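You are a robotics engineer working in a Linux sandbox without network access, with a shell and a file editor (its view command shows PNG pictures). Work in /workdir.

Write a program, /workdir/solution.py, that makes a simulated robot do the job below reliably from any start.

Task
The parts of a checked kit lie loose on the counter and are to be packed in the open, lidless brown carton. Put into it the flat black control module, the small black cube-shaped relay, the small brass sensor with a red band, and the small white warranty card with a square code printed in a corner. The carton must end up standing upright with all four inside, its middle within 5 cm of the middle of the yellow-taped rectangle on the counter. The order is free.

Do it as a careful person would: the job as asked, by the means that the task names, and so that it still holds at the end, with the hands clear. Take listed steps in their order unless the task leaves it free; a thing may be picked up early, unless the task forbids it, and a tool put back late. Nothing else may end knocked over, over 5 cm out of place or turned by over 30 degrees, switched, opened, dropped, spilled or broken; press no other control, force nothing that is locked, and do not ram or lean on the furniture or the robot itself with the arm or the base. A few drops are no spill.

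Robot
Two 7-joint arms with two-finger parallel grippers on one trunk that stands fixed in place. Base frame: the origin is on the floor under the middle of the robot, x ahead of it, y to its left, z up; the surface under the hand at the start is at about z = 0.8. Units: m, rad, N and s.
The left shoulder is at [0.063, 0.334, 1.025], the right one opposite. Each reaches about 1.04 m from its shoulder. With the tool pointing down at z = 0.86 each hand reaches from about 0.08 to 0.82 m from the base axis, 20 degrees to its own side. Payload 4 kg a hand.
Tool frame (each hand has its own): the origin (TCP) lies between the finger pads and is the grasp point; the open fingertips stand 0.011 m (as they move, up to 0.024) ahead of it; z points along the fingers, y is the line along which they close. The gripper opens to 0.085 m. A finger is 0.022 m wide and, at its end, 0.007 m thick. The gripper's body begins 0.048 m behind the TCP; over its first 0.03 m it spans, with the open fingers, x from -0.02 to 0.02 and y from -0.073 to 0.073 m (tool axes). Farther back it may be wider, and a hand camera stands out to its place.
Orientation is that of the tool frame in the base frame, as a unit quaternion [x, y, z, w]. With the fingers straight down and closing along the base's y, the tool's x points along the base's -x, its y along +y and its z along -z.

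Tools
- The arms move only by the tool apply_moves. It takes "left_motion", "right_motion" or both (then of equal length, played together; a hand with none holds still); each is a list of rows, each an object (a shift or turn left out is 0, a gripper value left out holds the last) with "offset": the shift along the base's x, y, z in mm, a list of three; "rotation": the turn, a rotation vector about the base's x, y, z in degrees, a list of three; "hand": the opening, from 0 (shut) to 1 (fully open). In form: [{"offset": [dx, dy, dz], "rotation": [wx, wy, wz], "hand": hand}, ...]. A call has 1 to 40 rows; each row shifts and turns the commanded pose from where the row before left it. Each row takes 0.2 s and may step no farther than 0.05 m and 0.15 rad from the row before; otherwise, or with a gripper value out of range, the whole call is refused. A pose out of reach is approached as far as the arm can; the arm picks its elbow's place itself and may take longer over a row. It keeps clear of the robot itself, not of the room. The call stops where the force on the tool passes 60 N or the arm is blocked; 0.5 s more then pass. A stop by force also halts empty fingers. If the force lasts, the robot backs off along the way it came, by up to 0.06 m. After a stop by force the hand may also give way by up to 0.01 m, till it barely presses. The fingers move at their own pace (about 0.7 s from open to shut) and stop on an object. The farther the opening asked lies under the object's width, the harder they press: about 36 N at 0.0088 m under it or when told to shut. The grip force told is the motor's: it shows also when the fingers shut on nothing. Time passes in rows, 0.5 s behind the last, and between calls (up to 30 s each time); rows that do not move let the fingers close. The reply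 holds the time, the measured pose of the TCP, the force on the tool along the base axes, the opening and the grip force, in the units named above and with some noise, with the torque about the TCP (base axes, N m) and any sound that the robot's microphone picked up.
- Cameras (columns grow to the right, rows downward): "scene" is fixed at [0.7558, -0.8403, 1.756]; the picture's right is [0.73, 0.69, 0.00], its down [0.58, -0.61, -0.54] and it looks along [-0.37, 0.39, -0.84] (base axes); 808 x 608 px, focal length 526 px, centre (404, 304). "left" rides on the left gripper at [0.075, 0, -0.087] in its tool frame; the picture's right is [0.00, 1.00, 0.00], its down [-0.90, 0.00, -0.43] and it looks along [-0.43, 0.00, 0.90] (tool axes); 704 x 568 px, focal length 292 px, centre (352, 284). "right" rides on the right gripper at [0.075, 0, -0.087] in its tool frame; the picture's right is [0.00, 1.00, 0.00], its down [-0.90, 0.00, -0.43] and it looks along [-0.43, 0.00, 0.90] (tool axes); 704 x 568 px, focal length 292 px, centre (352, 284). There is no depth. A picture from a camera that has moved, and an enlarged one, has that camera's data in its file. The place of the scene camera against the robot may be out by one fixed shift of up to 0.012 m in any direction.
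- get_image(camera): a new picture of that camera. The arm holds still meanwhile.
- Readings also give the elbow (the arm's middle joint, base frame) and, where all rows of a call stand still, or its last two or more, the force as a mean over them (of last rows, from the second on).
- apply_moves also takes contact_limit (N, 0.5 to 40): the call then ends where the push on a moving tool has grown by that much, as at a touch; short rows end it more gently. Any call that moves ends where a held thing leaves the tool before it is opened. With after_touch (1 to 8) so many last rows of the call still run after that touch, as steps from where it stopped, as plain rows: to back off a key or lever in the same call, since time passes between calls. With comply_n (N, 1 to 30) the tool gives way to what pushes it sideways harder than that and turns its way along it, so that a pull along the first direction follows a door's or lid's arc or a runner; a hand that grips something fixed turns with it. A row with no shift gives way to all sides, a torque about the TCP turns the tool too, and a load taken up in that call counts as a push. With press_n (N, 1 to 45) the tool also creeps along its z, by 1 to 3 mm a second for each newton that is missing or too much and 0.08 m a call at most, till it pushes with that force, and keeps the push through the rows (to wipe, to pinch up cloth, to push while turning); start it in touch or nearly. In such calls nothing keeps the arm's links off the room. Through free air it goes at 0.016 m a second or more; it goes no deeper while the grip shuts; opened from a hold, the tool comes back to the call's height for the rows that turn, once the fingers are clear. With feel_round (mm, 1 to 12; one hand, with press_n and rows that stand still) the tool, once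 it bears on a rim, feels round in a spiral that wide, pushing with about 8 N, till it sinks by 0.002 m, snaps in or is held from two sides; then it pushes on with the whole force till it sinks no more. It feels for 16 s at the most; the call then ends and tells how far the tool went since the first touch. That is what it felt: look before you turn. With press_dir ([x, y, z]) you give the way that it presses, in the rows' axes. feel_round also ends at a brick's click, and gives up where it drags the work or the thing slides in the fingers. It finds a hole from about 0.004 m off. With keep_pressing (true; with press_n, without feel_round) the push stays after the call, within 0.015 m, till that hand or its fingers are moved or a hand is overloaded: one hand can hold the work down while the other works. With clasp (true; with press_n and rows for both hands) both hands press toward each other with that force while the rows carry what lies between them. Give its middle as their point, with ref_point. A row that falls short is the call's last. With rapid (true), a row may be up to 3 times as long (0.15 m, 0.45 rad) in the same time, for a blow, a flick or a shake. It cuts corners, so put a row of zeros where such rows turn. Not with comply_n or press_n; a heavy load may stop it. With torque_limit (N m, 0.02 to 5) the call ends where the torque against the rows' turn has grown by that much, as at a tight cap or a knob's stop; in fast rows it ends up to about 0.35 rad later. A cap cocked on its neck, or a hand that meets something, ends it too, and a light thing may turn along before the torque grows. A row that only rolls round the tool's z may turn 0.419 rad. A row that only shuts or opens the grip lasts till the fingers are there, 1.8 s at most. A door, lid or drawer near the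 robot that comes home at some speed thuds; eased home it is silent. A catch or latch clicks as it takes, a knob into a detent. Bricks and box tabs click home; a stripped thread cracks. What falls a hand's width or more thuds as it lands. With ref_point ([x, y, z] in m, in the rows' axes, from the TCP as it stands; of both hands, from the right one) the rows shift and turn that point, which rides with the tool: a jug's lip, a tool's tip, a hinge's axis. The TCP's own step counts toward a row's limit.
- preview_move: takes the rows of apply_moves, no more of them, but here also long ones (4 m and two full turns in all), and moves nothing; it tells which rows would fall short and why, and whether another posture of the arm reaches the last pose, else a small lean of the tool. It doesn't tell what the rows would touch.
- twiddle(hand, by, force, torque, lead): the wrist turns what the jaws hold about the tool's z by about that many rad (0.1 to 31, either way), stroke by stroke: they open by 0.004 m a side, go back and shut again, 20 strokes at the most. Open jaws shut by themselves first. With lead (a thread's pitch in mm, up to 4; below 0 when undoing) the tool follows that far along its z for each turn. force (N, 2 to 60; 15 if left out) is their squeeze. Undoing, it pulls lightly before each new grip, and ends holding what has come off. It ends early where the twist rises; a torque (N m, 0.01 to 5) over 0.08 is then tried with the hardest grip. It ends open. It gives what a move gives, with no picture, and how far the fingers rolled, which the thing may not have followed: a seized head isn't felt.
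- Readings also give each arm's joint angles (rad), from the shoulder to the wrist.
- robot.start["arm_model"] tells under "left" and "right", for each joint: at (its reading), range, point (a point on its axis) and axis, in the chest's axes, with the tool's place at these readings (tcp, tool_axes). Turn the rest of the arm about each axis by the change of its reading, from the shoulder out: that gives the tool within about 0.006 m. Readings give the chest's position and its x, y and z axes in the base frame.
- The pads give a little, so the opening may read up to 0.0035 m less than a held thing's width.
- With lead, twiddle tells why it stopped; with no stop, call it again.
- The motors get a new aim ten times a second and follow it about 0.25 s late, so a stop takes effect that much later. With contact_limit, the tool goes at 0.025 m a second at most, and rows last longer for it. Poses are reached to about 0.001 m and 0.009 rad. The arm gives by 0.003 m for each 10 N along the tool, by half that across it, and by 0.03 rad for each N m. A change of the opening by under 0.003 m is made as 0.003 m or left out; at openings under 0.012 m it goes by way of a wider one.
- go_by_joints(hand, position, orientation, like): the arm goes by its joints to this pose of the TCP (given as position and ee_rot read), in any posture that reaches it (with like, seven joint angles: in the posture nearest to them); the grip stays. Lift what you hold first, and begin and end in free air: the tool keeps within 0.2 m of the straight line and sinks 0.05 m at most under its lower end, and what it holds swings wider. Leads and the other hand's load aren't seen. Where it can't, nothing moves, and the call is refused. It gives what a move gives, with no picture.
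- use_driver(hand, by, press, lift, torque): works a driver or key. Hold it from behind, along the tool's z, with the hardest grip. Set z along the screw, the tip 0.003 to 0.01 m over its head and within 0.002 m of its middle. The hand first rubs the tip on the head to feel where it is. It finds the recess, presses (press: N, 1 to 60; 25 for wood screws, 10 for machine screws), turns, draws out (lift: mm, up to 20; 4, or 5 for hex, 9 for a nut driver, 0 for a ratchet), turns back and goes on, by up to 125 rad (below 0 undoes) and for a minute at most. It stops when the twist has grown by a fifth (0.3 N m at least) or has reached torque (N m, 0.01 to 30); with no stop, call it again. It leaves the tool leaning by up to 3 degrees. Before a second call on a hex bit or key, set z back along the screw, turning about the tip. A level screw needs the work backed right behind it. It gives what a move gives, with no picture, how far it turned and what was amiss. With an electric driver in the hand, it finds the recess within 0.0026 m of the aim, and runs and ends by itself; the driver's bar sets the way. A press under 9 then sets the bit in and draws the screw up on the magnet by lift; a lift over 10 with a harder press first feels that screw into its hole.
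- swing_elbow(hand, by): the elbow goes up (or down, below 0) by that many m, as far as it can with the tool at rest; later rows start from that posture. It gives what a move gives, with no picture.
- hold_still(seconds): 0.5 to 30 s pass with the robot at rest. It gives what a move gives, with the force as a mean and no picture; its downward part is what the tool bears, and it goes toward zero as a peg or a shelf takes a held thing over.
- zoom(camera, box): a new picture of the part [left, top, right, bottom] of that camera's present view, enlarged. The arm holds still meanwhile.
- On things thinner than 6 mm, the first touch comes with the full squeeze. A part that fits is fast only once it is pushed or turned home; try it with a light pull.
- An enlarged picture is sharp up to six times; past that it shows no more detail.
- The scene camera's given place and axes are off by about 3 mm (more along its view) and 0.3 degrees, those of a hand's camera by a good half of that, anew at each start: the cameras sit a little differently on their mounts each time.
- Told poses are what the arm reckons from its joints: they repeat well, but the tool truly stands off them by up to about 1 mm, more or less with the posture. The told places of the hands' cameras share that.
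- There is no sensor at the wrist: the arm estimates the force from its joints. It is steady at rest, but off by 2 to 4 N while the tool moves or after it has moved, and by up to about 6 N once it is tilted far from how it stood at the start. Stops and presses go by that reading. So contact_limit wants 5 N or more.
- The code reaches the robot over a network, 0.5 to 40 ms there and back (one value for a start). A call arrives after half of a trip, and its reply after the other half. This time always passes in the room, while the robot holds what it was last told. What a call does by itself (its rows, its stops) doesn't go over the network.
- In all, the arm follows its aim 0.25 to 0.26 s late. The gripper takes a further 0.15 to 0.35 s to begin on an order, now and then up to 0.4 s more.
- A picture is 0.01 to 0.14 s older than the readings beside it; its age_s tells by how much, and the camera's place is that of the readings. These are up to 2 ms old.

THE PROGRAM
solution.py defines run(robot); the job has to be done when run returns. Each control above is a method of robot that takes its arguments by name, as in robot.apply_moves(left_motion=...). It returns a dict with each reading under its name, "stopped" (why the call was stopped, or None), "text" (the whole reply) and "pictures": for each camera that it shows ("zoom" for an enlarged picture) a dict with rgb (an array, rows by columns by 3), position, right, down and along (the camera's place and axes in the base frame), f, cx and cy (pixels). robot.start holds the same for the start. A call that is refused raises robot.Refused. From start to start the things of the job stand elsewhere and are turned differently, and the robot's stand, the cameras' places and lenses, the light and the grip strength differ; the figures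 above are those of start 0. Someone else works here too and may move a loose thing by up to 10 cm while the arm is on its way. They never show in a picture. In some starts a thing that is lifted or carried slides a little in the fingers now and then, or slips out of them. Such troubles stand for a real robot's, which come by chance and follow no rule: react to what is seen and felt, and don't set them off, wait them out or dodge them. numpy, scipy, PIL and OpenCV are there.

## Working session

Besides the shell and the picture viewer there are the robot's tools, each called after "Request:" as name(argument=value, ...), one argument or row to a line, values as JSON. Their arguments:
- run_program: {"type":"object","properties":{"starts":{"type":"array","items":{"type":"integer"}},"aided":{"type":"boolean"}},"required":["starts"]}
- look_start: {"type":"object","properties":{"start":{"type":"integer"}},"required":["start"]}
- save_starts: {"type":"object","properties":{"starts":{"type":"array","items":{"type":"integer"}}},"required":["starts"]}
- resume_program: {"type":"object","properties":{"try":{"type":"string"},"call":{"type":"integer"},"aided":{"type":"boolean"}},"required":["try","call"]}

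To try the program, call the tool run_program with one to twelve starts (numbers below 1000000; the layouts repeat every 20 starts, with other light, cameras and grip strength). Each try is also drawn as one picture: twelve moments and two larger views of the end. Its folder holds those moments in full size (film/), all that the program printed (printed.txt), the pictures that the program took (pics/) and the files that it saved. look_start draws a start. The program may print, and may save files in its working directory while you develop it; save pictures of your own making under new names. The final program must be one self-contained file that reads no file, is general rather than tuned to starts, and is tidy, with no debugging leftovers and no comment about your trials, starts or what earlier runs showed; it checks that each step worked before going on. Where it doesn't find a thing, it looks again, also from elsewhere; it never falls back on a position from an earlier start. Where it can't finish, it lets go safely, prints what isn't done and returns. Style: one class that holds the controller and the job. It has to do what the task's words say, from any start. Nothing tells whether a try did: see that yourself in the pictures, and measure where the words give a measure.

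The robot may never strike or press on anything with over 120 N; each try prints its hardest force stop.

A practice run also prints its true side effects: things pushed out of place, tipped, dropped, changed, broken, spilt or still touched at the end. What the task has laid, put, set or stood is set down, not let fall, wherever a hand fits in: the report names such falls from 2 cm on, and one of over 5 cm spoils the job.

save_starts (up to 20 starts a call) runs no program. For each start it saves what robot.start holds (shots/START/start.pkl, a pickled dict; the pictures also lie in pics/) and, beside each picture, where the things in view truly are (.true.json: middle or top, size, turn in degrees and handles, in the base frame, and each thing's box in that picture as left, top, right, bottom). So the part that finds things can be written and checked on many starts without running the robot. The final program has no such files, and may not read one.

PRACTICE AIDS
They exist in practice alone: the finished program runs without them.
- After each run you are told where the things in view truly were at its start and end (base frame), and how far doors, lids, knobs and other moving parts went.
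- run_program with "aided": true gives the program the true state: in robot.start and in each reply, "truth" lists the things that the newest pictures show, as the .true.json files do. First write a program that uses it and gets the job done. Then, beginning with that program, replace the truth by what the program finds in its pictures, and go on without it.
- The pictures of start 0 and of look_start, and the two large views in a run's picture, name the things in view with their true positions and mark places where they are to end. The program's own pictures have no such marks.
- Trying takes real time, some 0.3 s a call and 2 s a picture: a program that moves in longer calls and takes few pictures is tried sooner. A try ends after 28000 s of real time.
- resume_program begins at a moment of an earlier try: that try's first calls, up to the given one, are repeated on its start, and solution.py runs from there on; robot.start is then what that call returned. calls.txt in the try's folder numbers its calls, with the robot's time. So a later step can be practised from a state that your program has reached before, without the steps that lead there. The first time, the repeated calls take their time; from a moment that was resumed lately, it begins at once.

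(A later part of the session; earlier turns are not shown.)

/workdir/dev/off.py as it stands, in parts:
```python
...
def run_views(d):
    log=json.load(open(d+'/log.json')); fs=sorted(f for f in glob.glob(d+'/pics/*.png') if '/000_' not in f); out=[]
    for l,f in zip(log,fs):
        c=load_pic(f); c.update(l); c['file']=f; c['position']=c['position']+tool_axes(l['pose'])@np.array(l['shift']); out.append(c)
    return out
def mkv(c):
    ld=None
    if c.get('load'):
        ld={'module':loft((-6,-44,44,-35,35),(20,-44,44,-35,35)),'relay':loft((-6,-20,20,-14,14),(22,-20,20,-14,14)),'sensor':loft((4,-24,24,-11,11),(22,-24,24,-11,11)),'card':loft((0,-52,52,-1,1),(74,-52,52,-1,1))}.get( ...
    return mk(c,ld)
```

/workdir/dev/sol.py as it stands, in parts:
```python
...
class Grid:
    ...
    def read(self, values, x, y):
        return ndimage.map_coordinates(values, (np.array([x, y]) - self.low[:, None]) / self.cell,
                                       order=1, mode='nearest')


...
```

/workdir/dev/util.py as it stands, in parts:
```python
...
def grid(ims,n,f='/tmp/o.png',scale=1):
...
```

Request:
run_program(
  starts=[111,112,113,114,115,106,102,105,117,118],
  aided=true,
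)

```text
start 111: the program ran to its end; ended at 281 s after 158 calls; force stops 0; side effects: none; picture: runs/009_start111/film.png
truly, at the start (base frame, m): control module M 4108 middle [0.415, -0.08, 0.813], turned 140.0 degrees; open carton middle [0.349, -0.353, 0.844], turned 84.0 degrees; relay middle [0.584, -0.329, 0.813], turned 179.0 degrees; temperature sensor middle [0.677, -0.49, 0.809], turned 38.0 degrees; warranty card middle [0.42, -0.63, 0.8], its own corners [[0.363, -0.6, 0.8], [0.41, -0.694, 0.8], [0.477, -0.66, 0.8], [0.43, -0.566, 0.8]], 100% lying open; packing area top [0.645, -0.61, 0.8], turned -90.0 degrees; cable lug middle [0.61, -0.096, 0.811], turned -95.0 degrees; cable lug middle [0.611, -0.09, 0.808], turned -27.0 degrees; cable lug middle [0.625, -0.067, 0.812], turned 69.0 degrees; right catch middle [0.648, 0.042, 0.844], turned to 0.0 degrees (shut 0.0, open 110.0); cable lug middle [0.622, -0.121, 0.815], turned 172.0 degrees; cable lug middle [0.618, -0.111, 0.807], turned 96.0 degrees; cable lug middle [0.616, -0.098, 0.804], turned -139.0 degrees; cable lug middle [0.636, -0.083, 0.807], turned -44.0 degrees; cable lug middle [0.629, -0.114, 0.807], turned 95.0 degrees; cable lug middle [0.651, -0.089, 0.815], turned 156.0 degrees
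truly, at the end (base frame, m): control module M 4108 middle [0.644, -0.631, 0.817], turned 179.0 degrees; open carton middle [0.645, -0.611, 0.844], turned 90.0 degrees; relay middle [0.617, -0.556, 0.817], turned -91.0 degrees; temperature sensor middle [0.673, -0.556, 0.813], turned 89.0 degrees; warranty card middle [0.651, -0.63, 0.83], its own corners [[0.614, -0.577, 0.83], [0.613, -0.682, 0.83], [0.688, -0.683, 0.83], [0.689, -0.578, 0.83]], 100% lying open; packing area top [0.645, -0.61, 0.8], turned -90.0 degrees; weighing tub middle [0.79, -0.55, 0.843], turned -90.0 degrees; organiser lid middle [0.552, 0.337, 0.884], turned to 147.0 degrees (shut 0.0, open 140.0); goods-in pad middle [0.645, -0.82, 0.804], turned 180.0 degrees; right catch middle [0.324, 0.264, 0.83], turned to 110.0 degrees (shut 0.0, open 110.0); mailer left dust flap middle [0.857, -0.7, 0.844], turned to 0.6 degrees (shut -11.0, open 85.0); open organiser middle [0.41, 0.338, 0.821], turned -90.0 degrees; mailer tab middle [0.772, -0.82, 0.85], turned to 0.0 degrees (shut 0.0, open 150.0); left catch middle [0.325, 0.414, 0.83], turned to 110.0 degrees (shut 0.0, open 110.0); tub of nuts middle [0.9, -0.59, 0.843], turned -90.0 degrees; test button middle [0.874, -0.418, 0.855], slid to -0.0 (shut 0.0, open 0.003)
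truly, parts that move: right catch turns from 0 (shut) to 110 (open) degrees: 0 at the start, 0 to 110 on the way, 110 at the end; organiser lid turns from 0 (shut) to 140 (open) degrees: 147 at the start, -0 to 147 on the way, 147 at the end; left catch turns from 0 (shut) to 110 (open) degrees: 110 at the start, 110 to 110 on the way, 110 at the end; left catch turns from 0 (shut) to 110 (open) degrees: 0 at the start, 0 to 0 on the way, 0 at the end; box lid turns from 0 (shut) to 125 (open) degrees: -0 at the start, -0 to -0 on the way, -0 at the end; calculator equals key slides from 0 (shut) to 2 (open) mm: -0 at the start, -0 to -0 on the way, -0 at the end; mailer tab turns from 0 (shut) to 150 (open) degrees: 0 at the start, 0 to 0 on the way, 0 at the end; mailer left dust flap turns from -11 (shut) to 85 (open) degrees: 0.6 at the start, 0.6 to 0.6 on the way, 0.6 at the end
All four are in the carton, and it stands in the rectangle.

start 112: the program ran to its end; ended at 312 s after 170 calls; force stops 0; side effects: none; picture: runs/009_start112/film.png
truly, at the start (base frame, m): control module M 4108 middle [0.482, -0.154, 0.813], turned -43.0 degrees; open carton middle [0.389, -0.433, 0.844], turned -175.0 degrees; relay middle [0.547, -0.264, 0.813], turned 117.0 degrees; temperature sensor middle [0.64, -0.191, 0.809], turned 75.0 degrees; warranty card middle [0.42, -0.63, 0.8], its own corners [[0.363, -0.6, 0.8], [0.41, -0.694, 0.8], [0.477, -0.66, 0.8], [0.43, -0.566, 0.8]], 100% lying open; packing area top [0.645, -0.61, 0.8], turned -90.0 degrees; right catch middle [0.648, 0.042, 0.844], turned to 0.0 degrees (shut 0.0, open 110.0); cable lug middle [0.625, -0.067, 0.812], turned 69.0 degrees; cable lug middle [0.61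, -0.096, 0.811], turned -95.0 degrees; cable lug middle [0.611, -0.09, 0.808], turned -27.0 degrees; cable lug middle [0.636, -0.083, 0.807], turned -44.0 degrees; cable lug middle [0.622, -0.122, 0.815], turned 172.0 degrees; cable lug middle [0.616, -0.098, 0.804], turned -139.0 degrees; cable lug middle [0.651, -0.089, 0.815], turned 156.0 degrees; cable lug middle [0.618, -0.111, 0.807], turned 96.0 degrees; cable lug middle [0.629, -0.114, 0.807], turned 95.0 degrees
truly, at the end (base frame, m): control module M 4108 middle [0.645, -0.637, 0.817], turned 0.0 degrees; open carton middle [0.645, -0.611, 0.844], turned -90.0 degrees; relay middle [0.618, -0.558, 0.817], turned -93.0 degrees; temperature sensor middle [0.672, -0.557, 0.813], turned 90.0 degrees; warranty card middle [0.649, -0.629, 0.83], its own corners [[0.611, -0.577, 0.829], [0.611, -0.682, 0.83], [0.686, -0.682, 0.83], [0.686, -0.577, 0.83]], 100% lying open; packing area top [0.645, -0.61, 0.8], turned -90.0 degrees; weighing tub middle [0.79, -0.55, 0.843], turned -90.0 degrees; organiser lid middle [0.552, 0.337, 0.884], turned to 147.0 degrees (shut 0.0, open 140.0); goods-in pad middle [0.645, -0.82, 0.804], turned 180.0 degrees; mailer tuck flap middle [0.775, -0.799, 0.838], turned to 0.5 degrees (shut -17.0, open 90.0); open organiser middle [0.41, 0.338, 0.821], turned -90.0 degrees; mailer tab middle [0.772, -0.82, 0.85], turned to 0.0 degrees (shut 0.0, open 150.0); tub of nuts middle [0.9, -0.59, 0.843], turned -90.0 degrees; test button middle [0.874, -0.418, 0.855], slid to -0.0 (shut 0.0, open 0.003); marker pen middle [0.75, -0.32, 0.809], turned -85.0 degrees; mailer lid middle [0.858, -0.8, 0.862], turned to -0.0 degrees (shut 0.0, open 125.0)
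truly, parts that move: right catch turns from 0 (shut) to 110 (open) degrees: 0 at the start, 0 to 110 on the way, 110 at the end; organiser lid turns from 0 (shut) to 140 (open) degrees: 147 at the start, -0 to 147 on the way, 147 at the end; left catch turns from 0 (shut) to 110 (open) degrees: 0 at the start, 0 to 110 on the way, 0 at the end; box lid turns from 0 (shut) to 125 (open) degrees: -0 at the start, -0 to -0 on the way, -0 at the end; mailer tab turns from 0 (shut) to 150 (open) degrees: 0 at the start, 0 to 0 on the way, 0 at the end; mailer tuck flap turns from -17 (shut) to 90 (open) degrees: 0.5 at the start, 0.5 to 0.5 on the way, 0.5 at the end; mailer lid turns from 0 (shut) to 125 (open) degrees: -0 at the start, -0 to -0 on the way, -0 at the end; test button slides from 0 (shut) to 3 (open) mm: -0 at the start, -0 to -0 on the way, -0 at the end
Setback: the relay is no longer where it was.
All four are in the carton, and it stands in the rectangle.

start 113: the program ran to its end; ended at 310 s after 170 calls; force stops 0; side effects: none; picture: runs/009_start113/film.png
truly, at the start (base frame, m): control module M 4108 middle [0.36, -0.108, 0.813], turned -98.0 degrees; open carton middle [0.379, -0.447, 0.844], turned 13.0 degrees; relay middle [0.533, -0.223, 0.813], turned 179.0 degrees; temperature sensor middle [0.485, -0.615, 0.809], turned -91.0 degrees; warranty card middle [0.37, -0.63, 0.8], its own corners [[0.313, -0.6, 0.8], [0.36, -0.694, 0.8], [0.427, -0.66, 0.8], [0.38, -0.566, 0.8]], 100% lying open; packing area top [0.595, -0.61, 0.8], turned -90.0 degrees; cable lug middle [0.56, -0.096, 0.811], turned -95.0 degrees; right catch middle [0.598, 0.042, 0.844], turned to 0.0 degrees (shut 0.0, open 110.0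); cable lug middle [0.561, -0.09, 0.808], turned -27.0 degrees; cable lug middle [0.575, -0.067, 0.812], turned 69.0 degrees; cable lug middle [0.572, -0.122, 0.815], turned 172.0 degrees; cable lug middle [0.568, -0.111, 0.807], turned 96.0 degrees; cable lug middle [0.566, -0.098, 0.804], turned -139.0 degrees; cable lug middle [0.586, -0.083, 0.807], turned -44.0 degrees; cable lug middle [0.579, -0.114, 0.807], turned 95.0 degrees; cable lug middle [0.589, -0.121, 0.811], turned 127.0 degrees
truly, at the end (base frame, m): control module M 4108 middle [0.595, -0.63, 0.817], turned -180.0 degrees; open carton middle [0.595, -0.61, 0.844], turned 90.0 degrees; relay middle [0.568, -0.555, 0.817], turned 90.0 degrees; temperature sensor middle [0.623, -0.555, 0.813], turned -90.0 degrees; warranty card middle [0.617, -0.629, 0.83], its own corners [[0.58, -0.576, 0.83], [0.579, -0.681, 0.83], [0.654, -0.682, 0.83], [0.655, -0.577, 0.83]], 99% lying open; packing area top [0.595, -0.61, 0.8], turned -90.0 degrees; weighing tub middle [0.74, -0.55, 0.843], turned -90.0 degrees; organiser lid middle [0.502, 0.337, 0.884], turned to 147.0 degrees (shut 0.0, open 140.0); goods-in pad middle [0.595, -0.82, 0.804], turned 180.0 degrees; mailer tuck flap middle [0.725, -0.799, 0.838], turned to 0.5 degrees (shut -17.0, open 90.0); open organiser middle [0.36, 0.338, 0.821], turned -90.0 degrees; mailer tab middle [0.722, -0.82, 0.85], turned to 0.0 degrees (shut 0.0, open 150.0); right catch middle [0.274, 0.264, 0.83], turned to 110.0 degrees (shut 0.0, open 110.0); tub of nuts middle [0.85, -0.59, 0.843], turned -90.0 degrees; test button middle [0.824, -0.418, 0.855], slid to -0.0 (shut 0.0, open 0.003); marker pen middle [0.7, -0.32, 0.809], turned -85.0 degrees
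truly, parts that move: right catch turns from 0 (shut) to 110 (open) degrees: 0 at the start, 0 to 110 on the way, 110 at the end; organiser lid turns from 0 (shut) to 140 (open) degrees: 147 at the start, 147 to 147 on the way, 147 at the end; left catch turns from 0 (shut) to 110 (open) degrees: 110 at the start, 110 to 110 on the way, 110 at the end; left catch turns from 0 (shut) to 110 (open) degrees: 0 at the start, 0 to 0 on the way, 0 at the end; box lid turns from 0 (shut) to 125 (open) degrees: -0 at the start, -0 to -0 on the way, -0 at the end; calculator plus key slides from 0 (shut) to 2 (open) mm: -0 at the start, -0 to -0 on the way, -0 at the end; calculator point key slides from 0 (shut) to 2 (open) mm: -0 at the start, -0 to -0 on the way, -0 at the end; organiser lid turns from 0 (shut) to 140 (open) degrees: -0 at the start, -0 to -0 on the way, -0 at the end
Setback: the sensor is no longer where it was.
All four are in the carton, and it stands in the rectangle.

start 114: the program ran to its end; ended at 357 s after 215 calls; force stops 0; side effects: none; picture: runs/009_start114/film.png
truly, at the start (base frame, m): control module M 4108 middle [0.423, -0.067, 0.813], turned -2.0 degrees; open carton middle [0.397, -0.403, 0.844], turned 8.0 degrees; relay middle [0.629, -0.339, 0.813], turned 70.0 degrees; temperature sensor middle [0.683, -0.642, 0.809], turned -86.0 degrees; warranty card middle [0.42, -0.68, 0.8], its own corners [[0.363, -0.65, 0.8], [0.41, -0.744, 0.8], [0.477, -0.71, 0.8], [0.43, -0.616, 0.8]], 100% lying open; packing area top [0.645, -0.66, 0.8], turned -90.0 degrees
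truly, at the end (base frame, m): control module M 4108 middle [0.644, -0.674, 0.817], turned 0.0 degrees; open carton middle [0.645, -0.66, 0.844], turned 90.0 degrees; relay middle [0.629, -0.339, 0.813], turned 70.0 degrees; temperature sensor middle [0.677, -0.608, 0.813], turned -90.0 degrees; warranty card middle [0.648, -0.68, 0.83], its own corners [[0.612, -0.627, 0.83], [0.61, -0.732, 0.83], [0.685, -0.733, 0.83], [0.687, -0.628, 0.83]], 100% lying open; packing area top [0.645, -0.66, 0.8], turned -90.0 degrees; weighing tub middle [0.79, -0.6, 0.843], turned -90.0 degrees; organiser lid middle [0.552, 0.287, 0.884], turned to 147.0 degrees (shut 0.0, open 140.0); goods-in pad middle [0.645, -0.87, 0.804], turned 180.0 degrees; mailer tuck flap middle [0.775, -0.849, 0.838], turned to 0.5 degrees (shut -17.0, open 90.0); left catch middle [0.325, 0.364, 0.83], turned to 110.0 degrees (shut 0.0, open 110.0); open organiser middle [0.41, 0.288, 0.821], turned -90.0 degrees; mailer tab middle [0.772, -0.87, 0.85], turned to 0.0 degrees (shut 0.0, open 150.0); right catch middle [0.324, 0.214, 0.83], turned to 110.0 degrees (shut 0.0, open 110.0); tub of nuts middle [0.9, -0.64, 0.843], turned -90.0 degrees; marker pen middle [0.75, -0.37, 0.809], turned -85.0 degrees
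truly, parts that move: organiser lid turns from 0 (shut) to 140 (open) degrees: 147 at the start, 147 to 147 on the way, 147 at the end; left catch turns from 0 (shut) to 110 (open) degrees: 110 at the start, 110 to 110 on the way, 110 at the end; right catch turns from 0 (shut) to 110 (open) degrees: 110 at the start, 0 to 110 on the way, 110 at the end; box lid turns from 0 (shut) to 125 (open) degrees: -0 at the start, -0 to -0 on the way, -0 at the end; left catch turns from 0 (shut) to 110 (open) degrees: 0 at the start, 0 to 0 on the way, 0 at the end; left catch turns from 0 (shut) to 110 (open) degrees: 110 at the start, 0 to 110 on the way, 110 at the end; mailer tuck flap turns from -17 (shut) to 90 (open) degrees: 0.5 at the start, 0.5 to 0.5 on the way, 0.5 at the end; mailer tab turns from 0 (shut) to 150 (open) degrees: 0 at the start, 0 to 0 on the way, 0 at the end
Setback: the relay is no longer where it was.
Setback: the relay is no longer where it was.
Setback: the relay is no longer where it was.
Setback: the relay is no longer where it was.
Setback: the relay is no longer where it was.
Setback: the relay is no longer where it was.
Not done: the relay is not in the carton.

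start 115: the program ran to its end; ended at 300 s after 175 calls; force stops 0; side effects: none; picture: runs/009_start115/film.png
truly, at the start (base frame, m): control module M 4108 middle [0.54, -0.08, 0.813], turned 127.0 degrees; open carton middle [0.415, -0.354, 0.844], turned 91.0 degrees; relay middle [0.47, -0.202, 0.813], turned -45.0 degrees; temperature sensor middle [0.758, -0.15, 0.809], turned -108.0 degrees; warranty card middle [0.47, -0.58, 0.8], its own corners [[0.413, -0.55, 0.8], [0.46, -0.644, 0.8], [0.527, -0.61, 0.8], [0.48, -0.516, 0.8]], 100% lying open; packing area top [0.695, -0.56, 0.8], turned -90.0 degrees; cable lug middle [0.66, -0.046, 0.811], turned -95.0 degrees; right catch middle [0.698, 0.092, 0.844], turned to 0.0 degrees (shut 0.0, open 110.0); cable lug middle [0.661, -0.04, 0.808], turned -27.0 degrees; cable lug middle [0.675, -0.017, 0.812], turned 69.0 degrees; cable lug middle [0.672, -0.071, 0.815], turned 172.0 degrees; cable lug middle [0.666, -0.048, 0.804], turned -139.0 degrees; cable lug middle [0.686, -0.033, 0.807], turned -44.0 degrees; cable lug middle [0.668, -0.061, 0.807], turned 96.0 degrees; cable lug middle [0.679, -0.064, 0.807], turned 95.0 degrees; cable lug middle [0.701, -0.039, 0.815], turned 156.0 degrees
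truly, at the end (base frame, m): control module M 4108 middle [0.713, -0.58, 0.817], turned -180.0 degrees; open carton middle [0.695, -0.56, 0.844], turned 90.0 degrees; relay middle [0.675, -0.505, 0.817], turned -92.0 degrees; temperature sensor middle [0.734, -0.5, 0.813], turned -85.0 degrees; warranty card middle [0.7, -0.58, 0.83], its own corners [[0.663, -0.526, 0.83], [0.661, -0.631, 0.83], [0.736, -0.633, 0.83], [0.738, -0.528, 0.83]], 100% lying open; packing area top [0.695, -0.56, 0.8], turned -90.0 degrees; weighing tub middle [0.84, -0.5, 0.843], turned -90.0 degrees; right catch middle [0.374, 0.314, 0.83], turned to 110.0 degrees (shut 0.0, open 110.0); goods-in pad middle [0.695, -0.77, 0.804], turned 180.0 degrees; mailer tuck flap middle [0.825, -0.749, 0.838], turned to 0.5 degrees (shut -17.0, open 90.0); mailer tab middle [0.822, -0.77, 0.85], turned to 0.0 degrees (shut 0.0, open 150.0); organiser lid middle [0.602, 0.387, 0.884], turned to 147.0 degrees (shut 0.0, open 140.0); tub of nuts middle [0.95, -0.54, 0.843], turned -90.0 degrees; test button middle [0.924, -0.368, 0.855], slid to -0.0 (shut 0.0, open 0.003); marker pen middle [0.8, -0.27, 0.809], turned -85.0 degrees; open organiser middle [0.46, 0.388, 0.821], turned -90.0 degrees
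truly, parts that move: right catch turns from 0 (shut) to 110 (open) degrees: 0 at the start, 0 to 110 on the way, 110 at the end; organiser lid turns from 0 (shut) to 140 (open) degrees: 147 at the start, 147 to 147 on the way, 147 at the end; left catch turns from 0 (shut) to 110 (open) degrees: 110 at the start, 110 to 110 on the way, 110 at the end; left catch turns from 0 (shut) to 110 (open) degrees: 0 at the start, 0 to 0 on the way, 0 at the end; mailer tab turns from 0 (shut) to 150 (open) degrees: 0 at the start, 0 to 0 on the way, 0 at the end; mailer tuck flap turns from -17 (shut) to 90 (open) degrees: 0.5 at the start, 0.5 to 0.5 on the way, 0.5 at the end; mailer lid turns from 0 (shut) to 125 (open) degrees: -0 at the start, -0 to -0 on the way, -0 at the end; left catch turns from 0 (shut) to 110 (open) degrees: 110 at the start, 110 to 110 on the way, 110 at the end
Setback: the carton slipped out of the jaws.
All four are in the carton, and it stands in the rectangle.

start 106: the program ran to its end; ended at 362 s after 214 calls; force stops 0; side effects: none; picture: runs/009_start106/film.png
truly, at the start (base frame, m): control module M 4108 middle [0.416, -0.157, 0.813], turned -23.0 degrees; open carton middle [0.336, -0.406, 0.844], turned -99.0 degrees; relay middle [0.527, -0.187, 0.813], turned -124.0 degrees; temperature sensor middle [0.604, -0.373, 0.809], turned -46.0 degrees; warranty card middle [0.37, -0.63, 0.8], its own corners [[0.313, -0.6, 0.8], [0.36, -0.694, 0.8], [0.427, -0.66, 0.8], [0.38, -0.566, 0.8]], 100% lying open; packing area top [0.595, -0.61, 0.8], turned -90.0 degrees; right catch middle [0.598, 0.042, 0.844], turned to 0.0 degrees (shut 0.0, open 110.0); cable lug middle [0.56, -0.096, 0.811],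 turned -95.0 degrees; cable lug middle [0.575, -0.067, 0.812], turned 69.0 degrees; cable lug middle [0.561, -0.09, 0.808], turned -27.0 degrees; cable lug middle [0.572, -0.122, 0.815], turned 172.0 degrees; cable lug middle [0.586, -0.083, 0.807], turned -44.0 degrees; cable lug middle [0.566, -0.098, 0.804], turned -139.0 degrees; cable lug middle [0.568, -0.111, 0.807], turned 96.0 degrees; cable lug middle [0.601, -0.089, 0.815], turned 156.0 degrees; cable lug middle [0.579, -0.114, 0.807], turned 95.0 degrees
truly, at the end (base frame, m): control module M 4108 middle [0.594, -0.625, 0.817], turned 0.0 degrees; open carton middle [0.595, -0.61, 0.844], turned -90.0 degrees; relay middle [0.568, -0.554, 0.817], turned -90.0 degrees; temperature sensor middle [0.622, -0.551, 0.813], turned -90.0 degrees; warranty card middle [0.601, -0.629, 0.83], its own corners [[0.564, -0.576, 0.83], [0.563, -0.681, 0.83], [0.638, -0.682, 0.83], [0.639, -0.577, 0.83]], 100% lying open; packing area top [0.595, -0.61, 0.8], turned -90.0 degrees; weighing tub middle [0.74, -0.55, 0.843], turned -90.0 degrees; organiser lid middle [0.502, 0.337, 0.884], turned to 147.0 degrees (shut 0.0, open 140.0); goods-in pad middle [0.595, -0.82, 0.804], turned 180.0 degrees; mailer tuck flap middle [0.725, -0.799, 0.838], turned to 0.5 degrees (shut -17.0, open 90.0); open organiser middle [0.36, 0.338, 0.821], turned -90.0 degrees; mailer tab middle [0.722, -0.82, 0.85], turned to 0.0 degrees (shut 0.0, open 150.0); right catch middle [0.274, 0.264, 0.83], turned to 110.0 degrees (shut 0.0, open 110.0); tub of nuts middle [0.85, -0.59, 0.843], turned -90.0 degrees; test button middle [0.824, -0.418, 0.855], slid to -0.0 (shut 0.0, open 0.003); marker pen middle [0.7, -0.32, 0.809], turned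 -85.0 degrees
truly, parts that move: right catch turns from 0 (shut) to 110 (open) degrees: 0 at the start, 0 to 110 on the way, 110 at the end; organiser lid turns from 0 (shut) to 140 (open) degrees: 147 at the start, 147 to 147 on the way, 147 at the end; left catch turns from 0 (shut) to 110 (open) degrees: 110 at the start, 110 to 110 on the way, 110 at the end; left catch turns from 0 (shut) to 110 (open) degrees: 0 at the start, 0 to 0 on the way, 0 at the end; box lid turns from 0 (shut) to 125 (open) degrees: -0 at the start, -0 to -0 on the way, -0 at the end; calculator point key slides from 0 (shut) to 2 (open) mm: -0 at the start, -0 to -0 on the way, -0 at the end; organiser lid turns from 0 (shut) to 140 (open) degrees: -0 at the start, -0 to -0 on the way, -0 at the end; calculator double zero key slides from 0 (shut) to 2 (open) mm: -0 at the start, -0 to -0 on the way, -0 at the end
Setback: the relay is no longer where it was.
Setback: the module slipped out of the jaws.
Setback: the module slipped out of the jaws.
All four are in the carton, and it stands in the rectangle.

start 102: the program ran to its end; ended at 281 s after 158 calls; force stops 0; side effects: none; picture: runs/009_start102/film.png
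truly, at the start (base frame, m): control module M 4108 middle [0.291, -0.395, 0.813], turned -168.0 degrees; open carton middle [0.472, -0.413, 0.844], turned 166.0 degrees; relay middle [0.434, -0.194, 0.813], turned -148.0 degrees; temperature sensor middle [0.485, -0.55, 0.809], turned 103.0 degrees; warranty card middle [0.37, -0.63, 0.8], its own corners [[0.313, -0.6, 0.8], [0.36, -0.694, 0.8], [0.427, -0.66, 0.8], [0.38, -0.566, 0.8]], 100% lying open; packing area top [0.595, -0.61, 0.8], turned -90.0 degrees; cable lug middle [0.56, -0.096, 0.811], turned -95.0 degrees; cable lug middle [0.561, -0.09, 0.808], turned -27.0 degrees; cable lug middle [0.575, -0.067, 0.812], turned 69.0 degrees; cable lug middle [0.572, -0.122, 0.815], turned 172.0 degrees; cable lug middle [0.568, -0.111, 0.807], turned 96.0 degrees; cable lug middle [0.566, -0.098, 0.804], turned -139.0 degrees; right catch middle [0.598, 0.042, 0.844], turned to 0.0 degrees (shut 0.0, open 110.0); cable lug middle [0.586, -0.083, 0.807], turned -44.0 degrees; cable lug middle [0.579, -0.114, 0.807], turned 95.0 degrees; cable lug middle [0.589, -0.121, 0.811], turned 127.0 degrees
truly, at the end (base frame, m): control module M 4108 middle [0.593, -0.632, 0.817], turned -1.0 degrees; open carton middle [0.594, -0.612, 0.844], turned 90.0 degrees; relay middle [0.564, -0.56, 0.817], turned 92.0 degrees; temperature sensor middle [0.614, -0.557, 0.813], turned 90.0 degrees; warranty card middle [0.602, -0.633, 0.83], its own corners [[0.565, -0.58, 0.83], [0.564, -0.685, 0.83], [0.639, -0.685, 0.83], [0.64, -0.58, 0.83]], 100% lying open; packing area top [0.595, -0.61, 0.8], turned -90.0 degrees; weighing tub middle [0.74, -0.55, 0.843], turned -90.0 degrees; organiser lid middle [0.502, 0.337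, 0.884], turned to 147.0 degrees (shut 0.0, open 140.0); goods-in pad middle [0.595, -0.82, 0.804], turned 180.0 degrees; mailer tuck flap middle [0.725, -0.799, 0.838], turned to 0.5 degrees (shut -17.0, open 90.0); open organiser middle [0.36, 0.338, 0.821], turned -90.0 degrees; mailer tab middle [0.722, -0.82, 0.85], turned to 0.0 degrees (shut 0.0, open 150.0); right catch middle [0.274, 0.264, 0.83], turned to 110.0 degrees (shut 0.0, open 110.0); tub of nuts middle [0.85, -0.59, 0.843], turned -90.0 degrees; marker pen middle [0.7, -0.32, 0.809], turned -85.0 degrees; left catch middle [0.577, 0.191, 0.844], turned to 0.0 degrees (shut 0.0, open 110.0)
truly, parts that move: right catch turns from 0 (shut) to 110 (open) degrees: 0 at the start, 0 to 110 on the way, 110 at the end; organiser lid turns from 0 (shut) to 140 (open) degrees: 147 at the start, 147 to 147 on the way, 147 at the end; right catch turns from 0 (shut) to 110 (open) degrees: 110 at the start, 110 to 110 on the way, 110 at the end; left catch turns from 0 (shut) to 110 (open) degrees: 0 at the start, 0 to 0 on the way, 0 at the end; box lid turns from 0 (shut) to 125 (open) degrees: -0 at the start, -0 to -0 on the way, -0 at the end; organiser lid turns from 0 (shut) to 140 (open) degrees: -0 at the start, -0 to -0 on the way, -0 at the end; right catch turns from 0 (shut) to 110 (open) degrees: 0 at the start, 0 to 0 on the way, 0 at the end; organiser lid turns from 0 (shut) to 140 (open) degrees: 147 at the start, 147 to 147 on the way, 147 at the end
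All four are in the carton, and it stands in the rectangle.

start 105: the program ran to its end; ended at 268 s after 155 calls; force stops 0; side effects: none; picture: runs/009_start105/film.png
truly, at the start (base frame, m): control module M 4108 middle [0.557, -0.177, 0.813], turned 160.0 degrees; open carton middle [0.544, -0.367, 0.844], turned -93.0 degrees; relay middle [0.699, -0.458, 0.813], turned -109.0 degrees; temperature sensor middle [0.733, -0.533, 0.809], turned 106.0 degrees; warranty card middle [0.47, -0.63, 0.8], its own corners [[0.413, -0.6, 0.8], [0.46, -0.694, 0.8], [0.527, -0.66, 0.8], [0.48, -0.566, 0.8]], 100% lying open; packing area top [0.695, -0.61, 0.8], turned -90.0 degrees; right catch middle [0.698, 0.042, 0.844], turned to 0.0 degrees (shut 0.0, open 110.0); cable lug middle [0.66, -0.096, 0.811], turned -95.0 degrees; cable lug middle [0.675, -0.067, 0.812], turned 69.0 degrees; cable lug middle [0.661, -0.09, 0.808], turned -27.0 degrees; cable lug middle [0.686, -0.083, 0.807], turned -44.0 degrees; cable lug middle [0.666, -0.098, 0.804], turned -139.0 degrees; cable lug middle [0.672, -0.122, 0.815], turned 172.0 degrees; cable lug middle [0.668, -0.111, 0.807], turned 96.0 degrees; cable lug middle [0.701, -0.089, 0.815], turned 156.0 degrees; cable lug middle [0.679, -0.114, 0.807], turned 95.0 degrees
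truly, at the end (base frame, m): control module M 4108 middle [0.696, -0.632, 0.817], turned 179.0 degrees; open carton middle [0.695, -0.612, 0.844], turned -90.0 degrees; relay middle [0.668, -0.557, 0.817], turned -90.0 degrees; temperature sensor middle [0.725, -0.559, 0.813], turned 89.0 degrees; warranty card middle [0.697, -0.631, 0.83], its own corners [[0.66, -0.578, 0.83], [0.659, -0.683, 0.83], [0.734, -0.683, 0.83], [0.735, -0.578, 0.83]], 100% lying open; packing area top [0.695, -0.61, 0.8], turned -90.0 degrees; weighing tub middle [0.84, -0.55, 0.843], turned -90.0 degrees; goods-in pad middle [0.695, -0.82, 0.804], turned 180.0 degrees; right catch middle [0.374, 0.264, 0.83], turned to 110.0 degrees (shut 0.0, open 110.0); organiser lid middle [0.602, 0.337, 0.884], turned to 147.0 degrees (shut 0.0, open 140.0); mailer tab middle [0.822, -0.82, 0.85], turned to 0.0 degrees (shut 0.0, open 150.0); open organiser middle [0.46, 0.338, 0.821], turned -90.0 degrees; tub of nuts middle [0.95, -0.59, 0.843], turned -90.0 degrees; test button middle [0.924, -0.418, 0.855], slid to -0.0 (shut 0.0, open 0.003); marker pen middle [0.8, -0.32, 0.809], turned -85.0 degrees; tester power switch middle [0.919, -0.374, 0.867], turned to 0.0 degrees (shut 0.0, open 44.0)
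truly, parts that move: right catch turns from 0 (shut) to 110 (open) degrees: 0 at the start, 0 to 110 on the way, 110 at the end; organiser lid turns from 0 (shut) to 140 (open) degrees: 147 at the start, -0 to 147 on the way, 147 at the end; box lid turns from 0 (shut) to 125 (open) degrees: -0 at the start, -0 to -0 on the way, -0 at the end; left catch turns from 0 (shut) to 110 (open) degrees: 0 at the start, 0 to 110 on the way, 0 at the end; mailer tab turns from 0 (shut) to 150 (open) degrees: 0 at the start, 0 to 0 on the way, 0 at the end; mailer lid turns from 0 (shut) to 125 (open) degrees: -0 at the start, -0 to -0 on the way, -0 at the end; mailer tuck flap turns from -17 (shut) to 90 (open) degrees: 0.5 at the start, 0.5 to 0.5 on the way, 0.5 at the end; test button slides from 0 (shut) to 3 (open) mm: -0 at the start, -0 to -0 on the way, -0 at the end
All four are in the carton, and it stands in the rectangle.

start 117: the program ran to its end; ended at 268 s after 153 calls; force stops 0; side effects: none; picture: runs/009_start117/film.png
truly, at the start (base frame, m): control module M 4108 middle [0.409, -0.137, 0.813], turned 138.0 degrees; open carton middle [0.364, -0.44, 0.844], turned -103.0 degrees; relay middle [0.644, -0.507, 0.813], turned -98.0 degrees; temperature sensor middle [0.547, -0.547, 0.809], turned -117.0 degrees; warranty card middle [0.37, -0.68, 0.8], its own corners [[0.313, -0.65, 0.8], [0.36, -0.744, 0.8], [0.427, -0.71, 0.8], [0.38, -0.616, 0.8]], 100% lying open; packing area top [0.595, -0.66, 0.8], turned -90.0 degrees; right catch middle [0.598, -0.008, 0.844], turned to 0.0 degrees (shut 0.0, open 110.0); organiser lid middle [0.662, 0.077, 0.845], turned to -0.0 degrees (shut 0.0, open 140.0); cable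 lug middle [0.575, -0.117, 0.812], turned 69.0 degrees; cable lug middle [0.56, -0.146, 0.811], turned -95.0 degrees; cable lug middle [0.586, -0.133, 0.807], turned -44.0 degrees; left catch middle [0.577, 0.141, 0.844], turned to 0.0 degrees (shut 0.0, open 110.0); cable lug middle [0.561, -0.14, 0.808], turned -27.0 degrees; cable lug middle [0.601, -0.139, 0.815], turned 156.0 degrees; cable lug middle [0.615, -0.127, 0.806], turned -7.0 degrees; cable lug middle [0.566, -0.148, 0.804], turned -139.0 degrees
truly, at the end (base frame, m): control module M 4108 middle [0.591, -0.68, 0.817], turned 180.0 degrees; open carton middle [0.594, -0.659, 0.844], turned -90.0 degrees; relay middle [0.566, -0.606, 0.817], turned -90.0 degrees; temperature sensor middle [0.622, -0.601, 0.813], turned -90.0 degrees; warranty card middle [0.617, -0.683, 0.83], its own corners [[0.579, -0.631, 0.83], [0.58, -0.736, 0.83], [0.655, -0.735, 0.83], [0.654, -0.63, 0.83]], 100% lying open; packing area top [0.595, -0.66, 0.8], turned -90.0 degrees; weighing tub middle [0.74, -0.6, 0.843], turned -90.0 degrees; organiser lid middle [0.502, 0.287, 0.884], turned to 147.0 degrees (shut 0.0, open 140.0); goods-in pad middle [0.595, -0.87, 0.804], turned 180.0 degrees; mailer tuck flap middle [0.725, -0.849, 0.838], turned to 0.5 degrees (shut -17.0, open 90.0); open organiser middle [0.36, 0.288, 0.821], turned -90.0 degrees; mailer tab middle [0.722, -0.87, 0.85], turned to 0.0 degrees (shut 0.0, open 150.0); tub of nuts middle [0.85, -0.64, 0.843], turned -90.0 degrees; marker pen middle [0.7, -0.37, 0.809], turned -85.0 degrees; test button middle [0.824, -0.468, 0.855], slid to -0.0 (shut 0.0, open 0.003); right catch middle [0.274, 0.214, 0.83], turned to 110.0 degrees (shut 0.0, open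 110.0)
truly, parts that move: right catch turns from 0 (shut) to 110 (open) degrees: 0 at the start, 0 to 110 on the way, 110 at the end; organiser lid turns from 0 (shut) to 140 (open) degrees: -0 at the start, -0 to 147 on the way, 147 at the end; left catch turns from 0 (shut) to 110 (open) degrees: 0 at the start, 0 to 110 on the way, 0 at the end; box lid turns from 0 (shut) to 125 (open) degrees: -0 at the start, -0 to -0 on the way, -0 at the end; calculator equals key slides from 0 (shut) to 2 (open) mm: -0 at the start, -0 to -0 on the way, -0 at the end; calculator plus key slides from 0 (shut) to 2 (open) mm: -0 at the start, -0 to -0 on the way, -0 at the end; calculator minus key slides from 0 (shut) to 2 (open) mm: -0 at the start, -0 to -0 on the way, -0 at the end; calculator times key slides from 0 (shut) to 2 (open) mm: -0 at the start, -0 to -0 on the way, -0 at the end
All four are in the carton, and it stands in the rectangle.

start 118: the program ran to its end; ended at 291 s after 156 calls; force stops 0; side effects: none; picture: runs/009_start118/film.png
truly, at the start (base frame, m): control module M 4108 middle [0.38, -0.211, 0.813], turned 90.0 degrees; open carton middle [0.384, -0.448, 0.844], turned -180.0 degrees; relay middle [0.679, -0.235, 0.813], turned -174.0 degrees; temperature sensor middle [0.525, -0.445, 0.809], turned -20.0 degrees; warranty card middle [0.42, -0.63, 0.8], its own corners [[0.363, -0.6, 0.8], [0.41, -0.694, 0.8], [0.477, -0.66, 0.8], [0.43, -0.566, 0.8]], 100% lying open; packing area top [0.645, -0.61, 0.8], turned -90.0 degrees; right catch middle [0.648, 0.042, 0.844], turned to 0.0 degrees (shut 0.0, open 110.0); cable lug middle [0.625, -0.067, 0.812], turned 69.0 degrees; cable lug middle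 [0.61, -0.096, 0.811], turned -95.0 degrees; cable lug middle [0.611, -0.09, 0.808], turned -27.0 degrees; cable lug middle [0.636, -0.083, 0.807], turned -44.0 degrees; cable lug middle [0.622, -0.121, 0.815], turned 172.0 degrees; cable lug middle [0.616, -0.098, 0.804], turned -139.0 degrees; cable lug middle [0.618, -0.111, 0.807], turned 96.0 degrees; cable lug middle [0.651, -0.089, 0.815], turned 156.0 degrees; cable lug middle [0.629, -0.114, 0.807], turned 95.0 degrees
truly, at the end (base frame, m): control module M 4108 middle [0.645, -0.631, 0.817], turned 180.0 degrees; open carton middle [0.645, -0.61, 0.844], turned -90.0 degrees; relay middle [0.617, -0.556, 0.817], turned -91.0 degrees; temperature sensor middle [0.675, -0.564, 0.813], turned -3.0 degrees; warranty card middle [0.649, -0.63, 0.83], its own corners [[0.613, -0.577, 0.83], [0.61, -0.682, 0.83], [0.685, -0.684, 0.83], [0.688, -0.579, 0.83]], 100% lying open; packing area top [0.645, -0.61, 0.8], turned -90.0 degrees; weighing tub middle [0.79, -0.55, 0.843], turned -90.0 degrees; organiser lid middle [0.552, 0.337, 0.884], turned to 147.0 degrees (shut 0.0, open 140.0); goods-in pad middle [0.645, -0.82, 0.804], turned 180.0 degrees; mailer tuck flap middle [0.775, -0.799, 0.838], turned to 0.5 degrees (shut -17.0, open 90.0); open organiser middle [0.41, 0.338, 0.821], turned -90.0 degrees; mailer tab middle [0.772, -0.82, 0.85], turned to 0.0 degrees (shut 0.0, open 150.0); tub of nuts middle [0.9, -0.59, 0.843], turned -90.0 degrees; test button middle [0.874, -0.418, 0.855], slid to -0.0 (shut 0.0, open 0.003); marker pen middle [0.75, -0.32, 0.809], turned -85.0 degrees; tester power switch middle [0.869, -0.374, 0.867], turned to 0.0 degrees (shut 0.0, open 44.0)
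truly, parts that move: right catch turns from 0 (shut) to 110 (open) degrees: 0 at the start, 0 to 110 on the way, 110 at the end; organiser lid turns from 0 (shut) to 140 (open) degrees: 147 at the start, -0 to 147 on the way, 147 at the end; left catch turns from 0 (shut) to 110 (open) degrees: 0 at the start, 0 to 110 on the way, 0 at the end; box lid turns from 0 (shut) to 125 (open) degrees: -0 at the start, -0 to -0 on the way, -0 at the end; mailer tab turns from 0 (shut) to 150 (open) degrees: 0 at the start, 0 to 0 on the way, 0 at the end; mailer tuck flap turns from -17 (shut) to 90 (open) degrees: 0.5 at the start, 0.5 to 0.5 on the way, 0.5 at the end; mailer lid turns from 0 (shut) to 125 (open) degrees: -0 at the start, -0 to -0 on the way, -0 at the end; test button slides from 0 (shut) to 3 (open) mm: -0 at the start, -0 to -0 on the way, -0 at the end
All four are in the carton, and it stands in the rectangle.
```

```bash
cd /workdir; grep "relay" runs/009_start114/dbg.txt | cut -c1-160 | head -24; grep -h "unwind" runs/009*/dbg.txt | cut -c1-200 | head -40; grep -B3 -A22 "slipped\|left the tool" runs/009_start115/dbg.txt | cut -c1-220 | head -50
```

```text
 48.9 #12 fit relay 0 v10 b0.800 e(-0.9 -1.2 1.6) 0.76
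 97.6 #19 == pack_part relay
105.2 #22 fit relay 0 v3 b0.800 e(0.2 -0.6 0.2) 0.73
110.6 #23 confirm relay e(0.2 -1.2 1.6) 0.52 shift [-0.054 -0.552 25.   ]
110.6 #23 fit relay 0 v1 b0.800 e(11.1 -5.1 -179.8) 0.55
117.3 #25 == pack_part relay
125.2 #28 fit relay 0 v3 b0.800 e(0.2 -0.6 1.0) 0.73
130.6 #29 confirm relay e(0.4 -0.8 -0.2) 0.52 shift [  0.239  -0.253 -20.834]
130.6 #29 fit relay 0 v1 b0.800 e(11.6 -4.7 -178.6) 0.56
184.0 #38 fit relay 0 v2 b0.804 e(-216.3 -36.9 -154.2) 0.43
184.0 #38 fit relay 0 v2 b0.830 e(-228.0 -41.0 -150.3) 0.48
184.0 #38 == pack_part relay
191.1 #41 fit relay 0 v3 b0.800 e(0.0 -0.8 0.0) 0.72
196.7 #42 confirm relay e(0.4 -1.0 0.7) 0.51 shift [ 0.364 -0.191 11.431]
196.7 #42 fit relay 0 v1 b0.800 e(11.2 -4.9 -179.4) 0.56
203.2 #44 fit relay 0 v2 b0.830 e(-228.1 -41.3 -152.0) 0.47
203.2 #44 == pack_part relay
210.0 #47 fit relay 0 v3 b0.800 e(0.2 -0.8 0.2) 0.71
215.4 #48 confirm relay e(0.3 -0.8 0.2) 0.53 shift [ 0.133 -0.052 -0.   ]
215.4 #48 fit relay 0 v1 b0.800 e(11.1 -4.5 -179.0) 0.57
221.9 #50 fit relay 0 v2 b0.804 e(-271.2 -33.2 -61.8) 0.40
221.9 #50 fit relay 0 v2 b0.830 e(-228.2 -40.7 -149.6) 0.49
221.9 #50 == pack_part relay
228.9 #53 fit relay 0 v3 b0.800 e(0.3 -0.5 0.4) 0.73
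  5.2 #0 unwind [ 0.04  0.07  0.6   1.38 -0.04  1.7  -2.58] [-0.41  0.07  0.11  1.37 -0.01  1.7  -2.63] [ 0.361 -0.495  1.175 -0.002  0.     0.   ] None dt 2.1 None
141.3 #26 unwind [ 0.09 -0.33  0.38  2.18  0.12  1.27 -1.13] [-0.55 -0.28 -0.06  2.17 -0.02  1.25 -0.87] [ 0.221 -0.409  1.021  1.776 -0.     0.003] None dt 2.5 None
  5.6 #0 unwind [ 0.04  0.09  0.61  1.4  -0.05  1.67 -2.58] [-0.35  0.09  0.16  1.38 -0.01  1.67 -2.63] [ 0.372 -0.495  1.165 -0.002  0.     0.   ] None dt 2.1 None
  5.8 #0 unwind [-1.62 -0.35 -0.99  1.43 -0.3   1.89 -2.58] [-0.52 -0.12 -0.4   1.44 -0.05  1.81 -3.03] [ 0.316 -0.335  1.207  0.     0.     0.   ] None dt 3.6 None
135.9 #29 unwind [-1.33 -0.02 -0.79  2.03 -0.36  1.28  0.52] [-0.36 -0.04  0.14  2.05 -0.34  1.27  0.48] [ 0.312 -0.355  1.02   2.985  0.056  0.349] relay dt 3.4 None
214.6 #42 unwind [ 0.1  -0.15  0.48  2.07  0.07  1.2   0.2 ] [-0.61 -0.11 -0.13  2.05 -0.02  1.2   0.33] [ 0.281 -0.437  1.02   2.987  0.002 -0.   ] None dt 2.7 None
227.0 #45 unwind [-0.03  0.22 -0.75  1.76  0.16  1.22  0.37] [ 0.38  0.16 -0.25  1.78  0.04  1.21  0.49] [ 0.356 -0.13   1.02   4.275  0.002  0.001] None dt 2.2 None
  6.0 #0 unwind [ 0.34  0.2   1.    1.34 -0.16  1.7  -2.51] [-0.32  0.15  0.14  1.31 -0.02  1.68 -2.68] [ 0.4   -0.489  1.165  0.     0.    -0.002] None dt 2.9 None
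138.3 #25 unwind [-0.4  -0.11 -0.43  2.04 -0.05  1.21 -0.11] [-0.12 -0.11 -0.18  2.05 -0.02  1.21 -0.16] [ 0.304 -0.307  1.02   3.038 -0.004 -0.002] None dt 1.7 None
  8.9 #0 unwind [-0.52  0.   -0.54  1.81  0.    1.32 -1.59] [-0.52  0.   -0.54  1.81  0.    1.32 -1.59] [ 0.36  -0.319  1.061  1.574  0.003  0.   ] None dt 2.2 None
 28.1 #9 unwind [ 1.19  0.13  0.72  1.7  -0.09  1.34 -2.02] [ 0.59  0.12  0.03  1.69 -0.    1.34 -2.13] [ 0.36  -0.14   1.06   1.574 -0.003 -0.   ] None dt 2.6 None
 27.5 #9 unwind [ 1.08  0.12  0.59  1.71 -0.07  1.33 -2.05] [ 0.62  0.12  0.07  1.7  -0.01  1.33 -2.13] [ 0.36  -0.139  1.059  1.568  0.004  0.001] None dt 2.3 None
  4.8 #0 unwind [ 1.2   0.27  1.94  1.38 -0.26  1.85 -2.46] [ 0.12 -0.02  0.39  1.37  0.    1.79 -2.88] [ 0.355 -0.411  1.204  0.     0.     0.   ] None dt 5.8 None
 33.8 #9 unwind [ 1.14  0.13  0.67  1.7  -0.08  1.34 -2.04] [ 0.57  0.12  0.01  1.69  0.    1.34 -2.13] [ 0.36  -0.14   1.06   1.569 -0.001 -0.001] None dt 2.4 None
 81.9 #16 unwind [ 0.04  0.01  0.58  2.01 -0.24  0.83 -0.9 ] [ 0.04  0.01  0.58  2.01 -0.24  0.83 -0.9 ] [ 0.42  -0.476  1.02   1.571  0.351 -0.004] sensor dt 2.1 None
184.7 #34 confirm carton e(0.3 -0.3 -0.3) 0.71 shift [0.176 0.15  5.933]
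184.7 #34 fit carton 0 v1 b0.800 e(0.3 -0.3 -0.7) 0.71
191.1 #34 take carton [ 0.351 -0.355  0.882  1.582 -0.     0.003] gap 0.0027 19.4
195.2 #34 STOP stopped in row 8 (right hand): the held thing left the tool; the commanded pose is now the measured one err [-0.171  0.107  0.001  0.     0.001  0.001] at [ 0.46  -0.452  0.923  1.569  0.001  0.001] gap 0.
197.4 #34 SETBACK
201.1 #34 TRUTH carton moved [ 0.082 -0.077  0.   ]
202.7 #36 fit carton 0 v2 b0.800 e(0.3 -0.2 0.2) 0.91
205.6 #38 fit carton 0 v2 b0.800 e(0.1 -0.3 0.4) 0.95
205.6 #38 fit relay 0 v2 b0.804 e(-0.3 -0.5 -1.2) 0.93
205.6 #38 fit module 0 v2 b0.804 e(-1.1 -0.1 0.1) 0.88
205.6 #38 fit sensor 0 v2 b0.804 e(-0.4 -0.7 -0.4) 0.79
205.6 #38 packed ['module', 'relay', 'sensor'] {'relay': (0.817, 0), 'module': (0.817, 0), 'sensor': (0.813, 0)}
205.6 #38 == carry_carton [ 0.695 -0.56   1.569]
209.8 #39 confirm carton e(-0.8 0.2 0.6) 0.76 shift [-0.877  0.497  4.32 ]
209.8 #39 fit carton 0 v1 b0.800 e(-0.2 0.1 0.4) 0.75
216.4 #39 take carton [ 0.434 -0.439  0.883  1.684 -0.003 -0.   ] gap 0.0027 19.1
225.8 #39 touch 10.1 gap 0.0027
226.5 #39 release carton [ 0.632 -0.56   0.887  1.571  0.001  0.004] gap 0.0027 [0.497, -0.431, 0.844]
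233.4 #39 TRUTH carton moved [ 0.198 -0.129  0.   ]
235.0 #41 fit carton 0 v2 b0.800 e(0.1 0.2 -0.1) 0.96
235.0 #41 fit relay 0 v2 b0.804 e(-0.3 -0.2 2.5) 0.81
235.0 #41 fit module 0 v2 b0.804 e(-1.4 -0.4 -0.4) 0.89
235.0 #41 fit sensor 0 v2 b0.804 e(-0.6 -0.2 -0.5) 0.77
235.0 #41 packed ['module', 'relay', 'sensor'] {'relay': (0.817, 0), 'module': (0.817, 0), 'sensor': (0.813, 0)}
235.0 #41 == pack_card
240.7 #44 fit card 0 v3 b0.800 e(-0.2 -0.4 0.2) 0.99
```

```bash
cd /workdir; cat > /tmp/a.py <<'E'
exec(open('/workdir/dev/off.py').read())
vs=run_views('/workdir/runs/009_start114')
k=[i for i,c in enumerate(vs) if c['tag'].endswith('pack_part confirm')]
print(k,[vs[i]['pose'] for i in k[:3]])
c=vs[k[1]]; v=mkv(c)
grid([c['rgb'],c['rgb']*(0.4+0.6*v.clear[...,None])],2)
E
python /tmp/a.py
```

```text
[15, 22, 28, 34, 41, 47, 53, 59] [[0.6799, -0.6427, 0.8735, 3.2136335524481714, 0.008141669316023406, -0.0037105838033204023], [0.6331, -0.3412, 0.8706, 2.797810878847022, -0.004284280665417082, -0.001286684945288736], [0.6334, -0.3405, 0.8713, 2.8040632461267974, -0.0019711714509336327, 0.00033585882733960483]]
```

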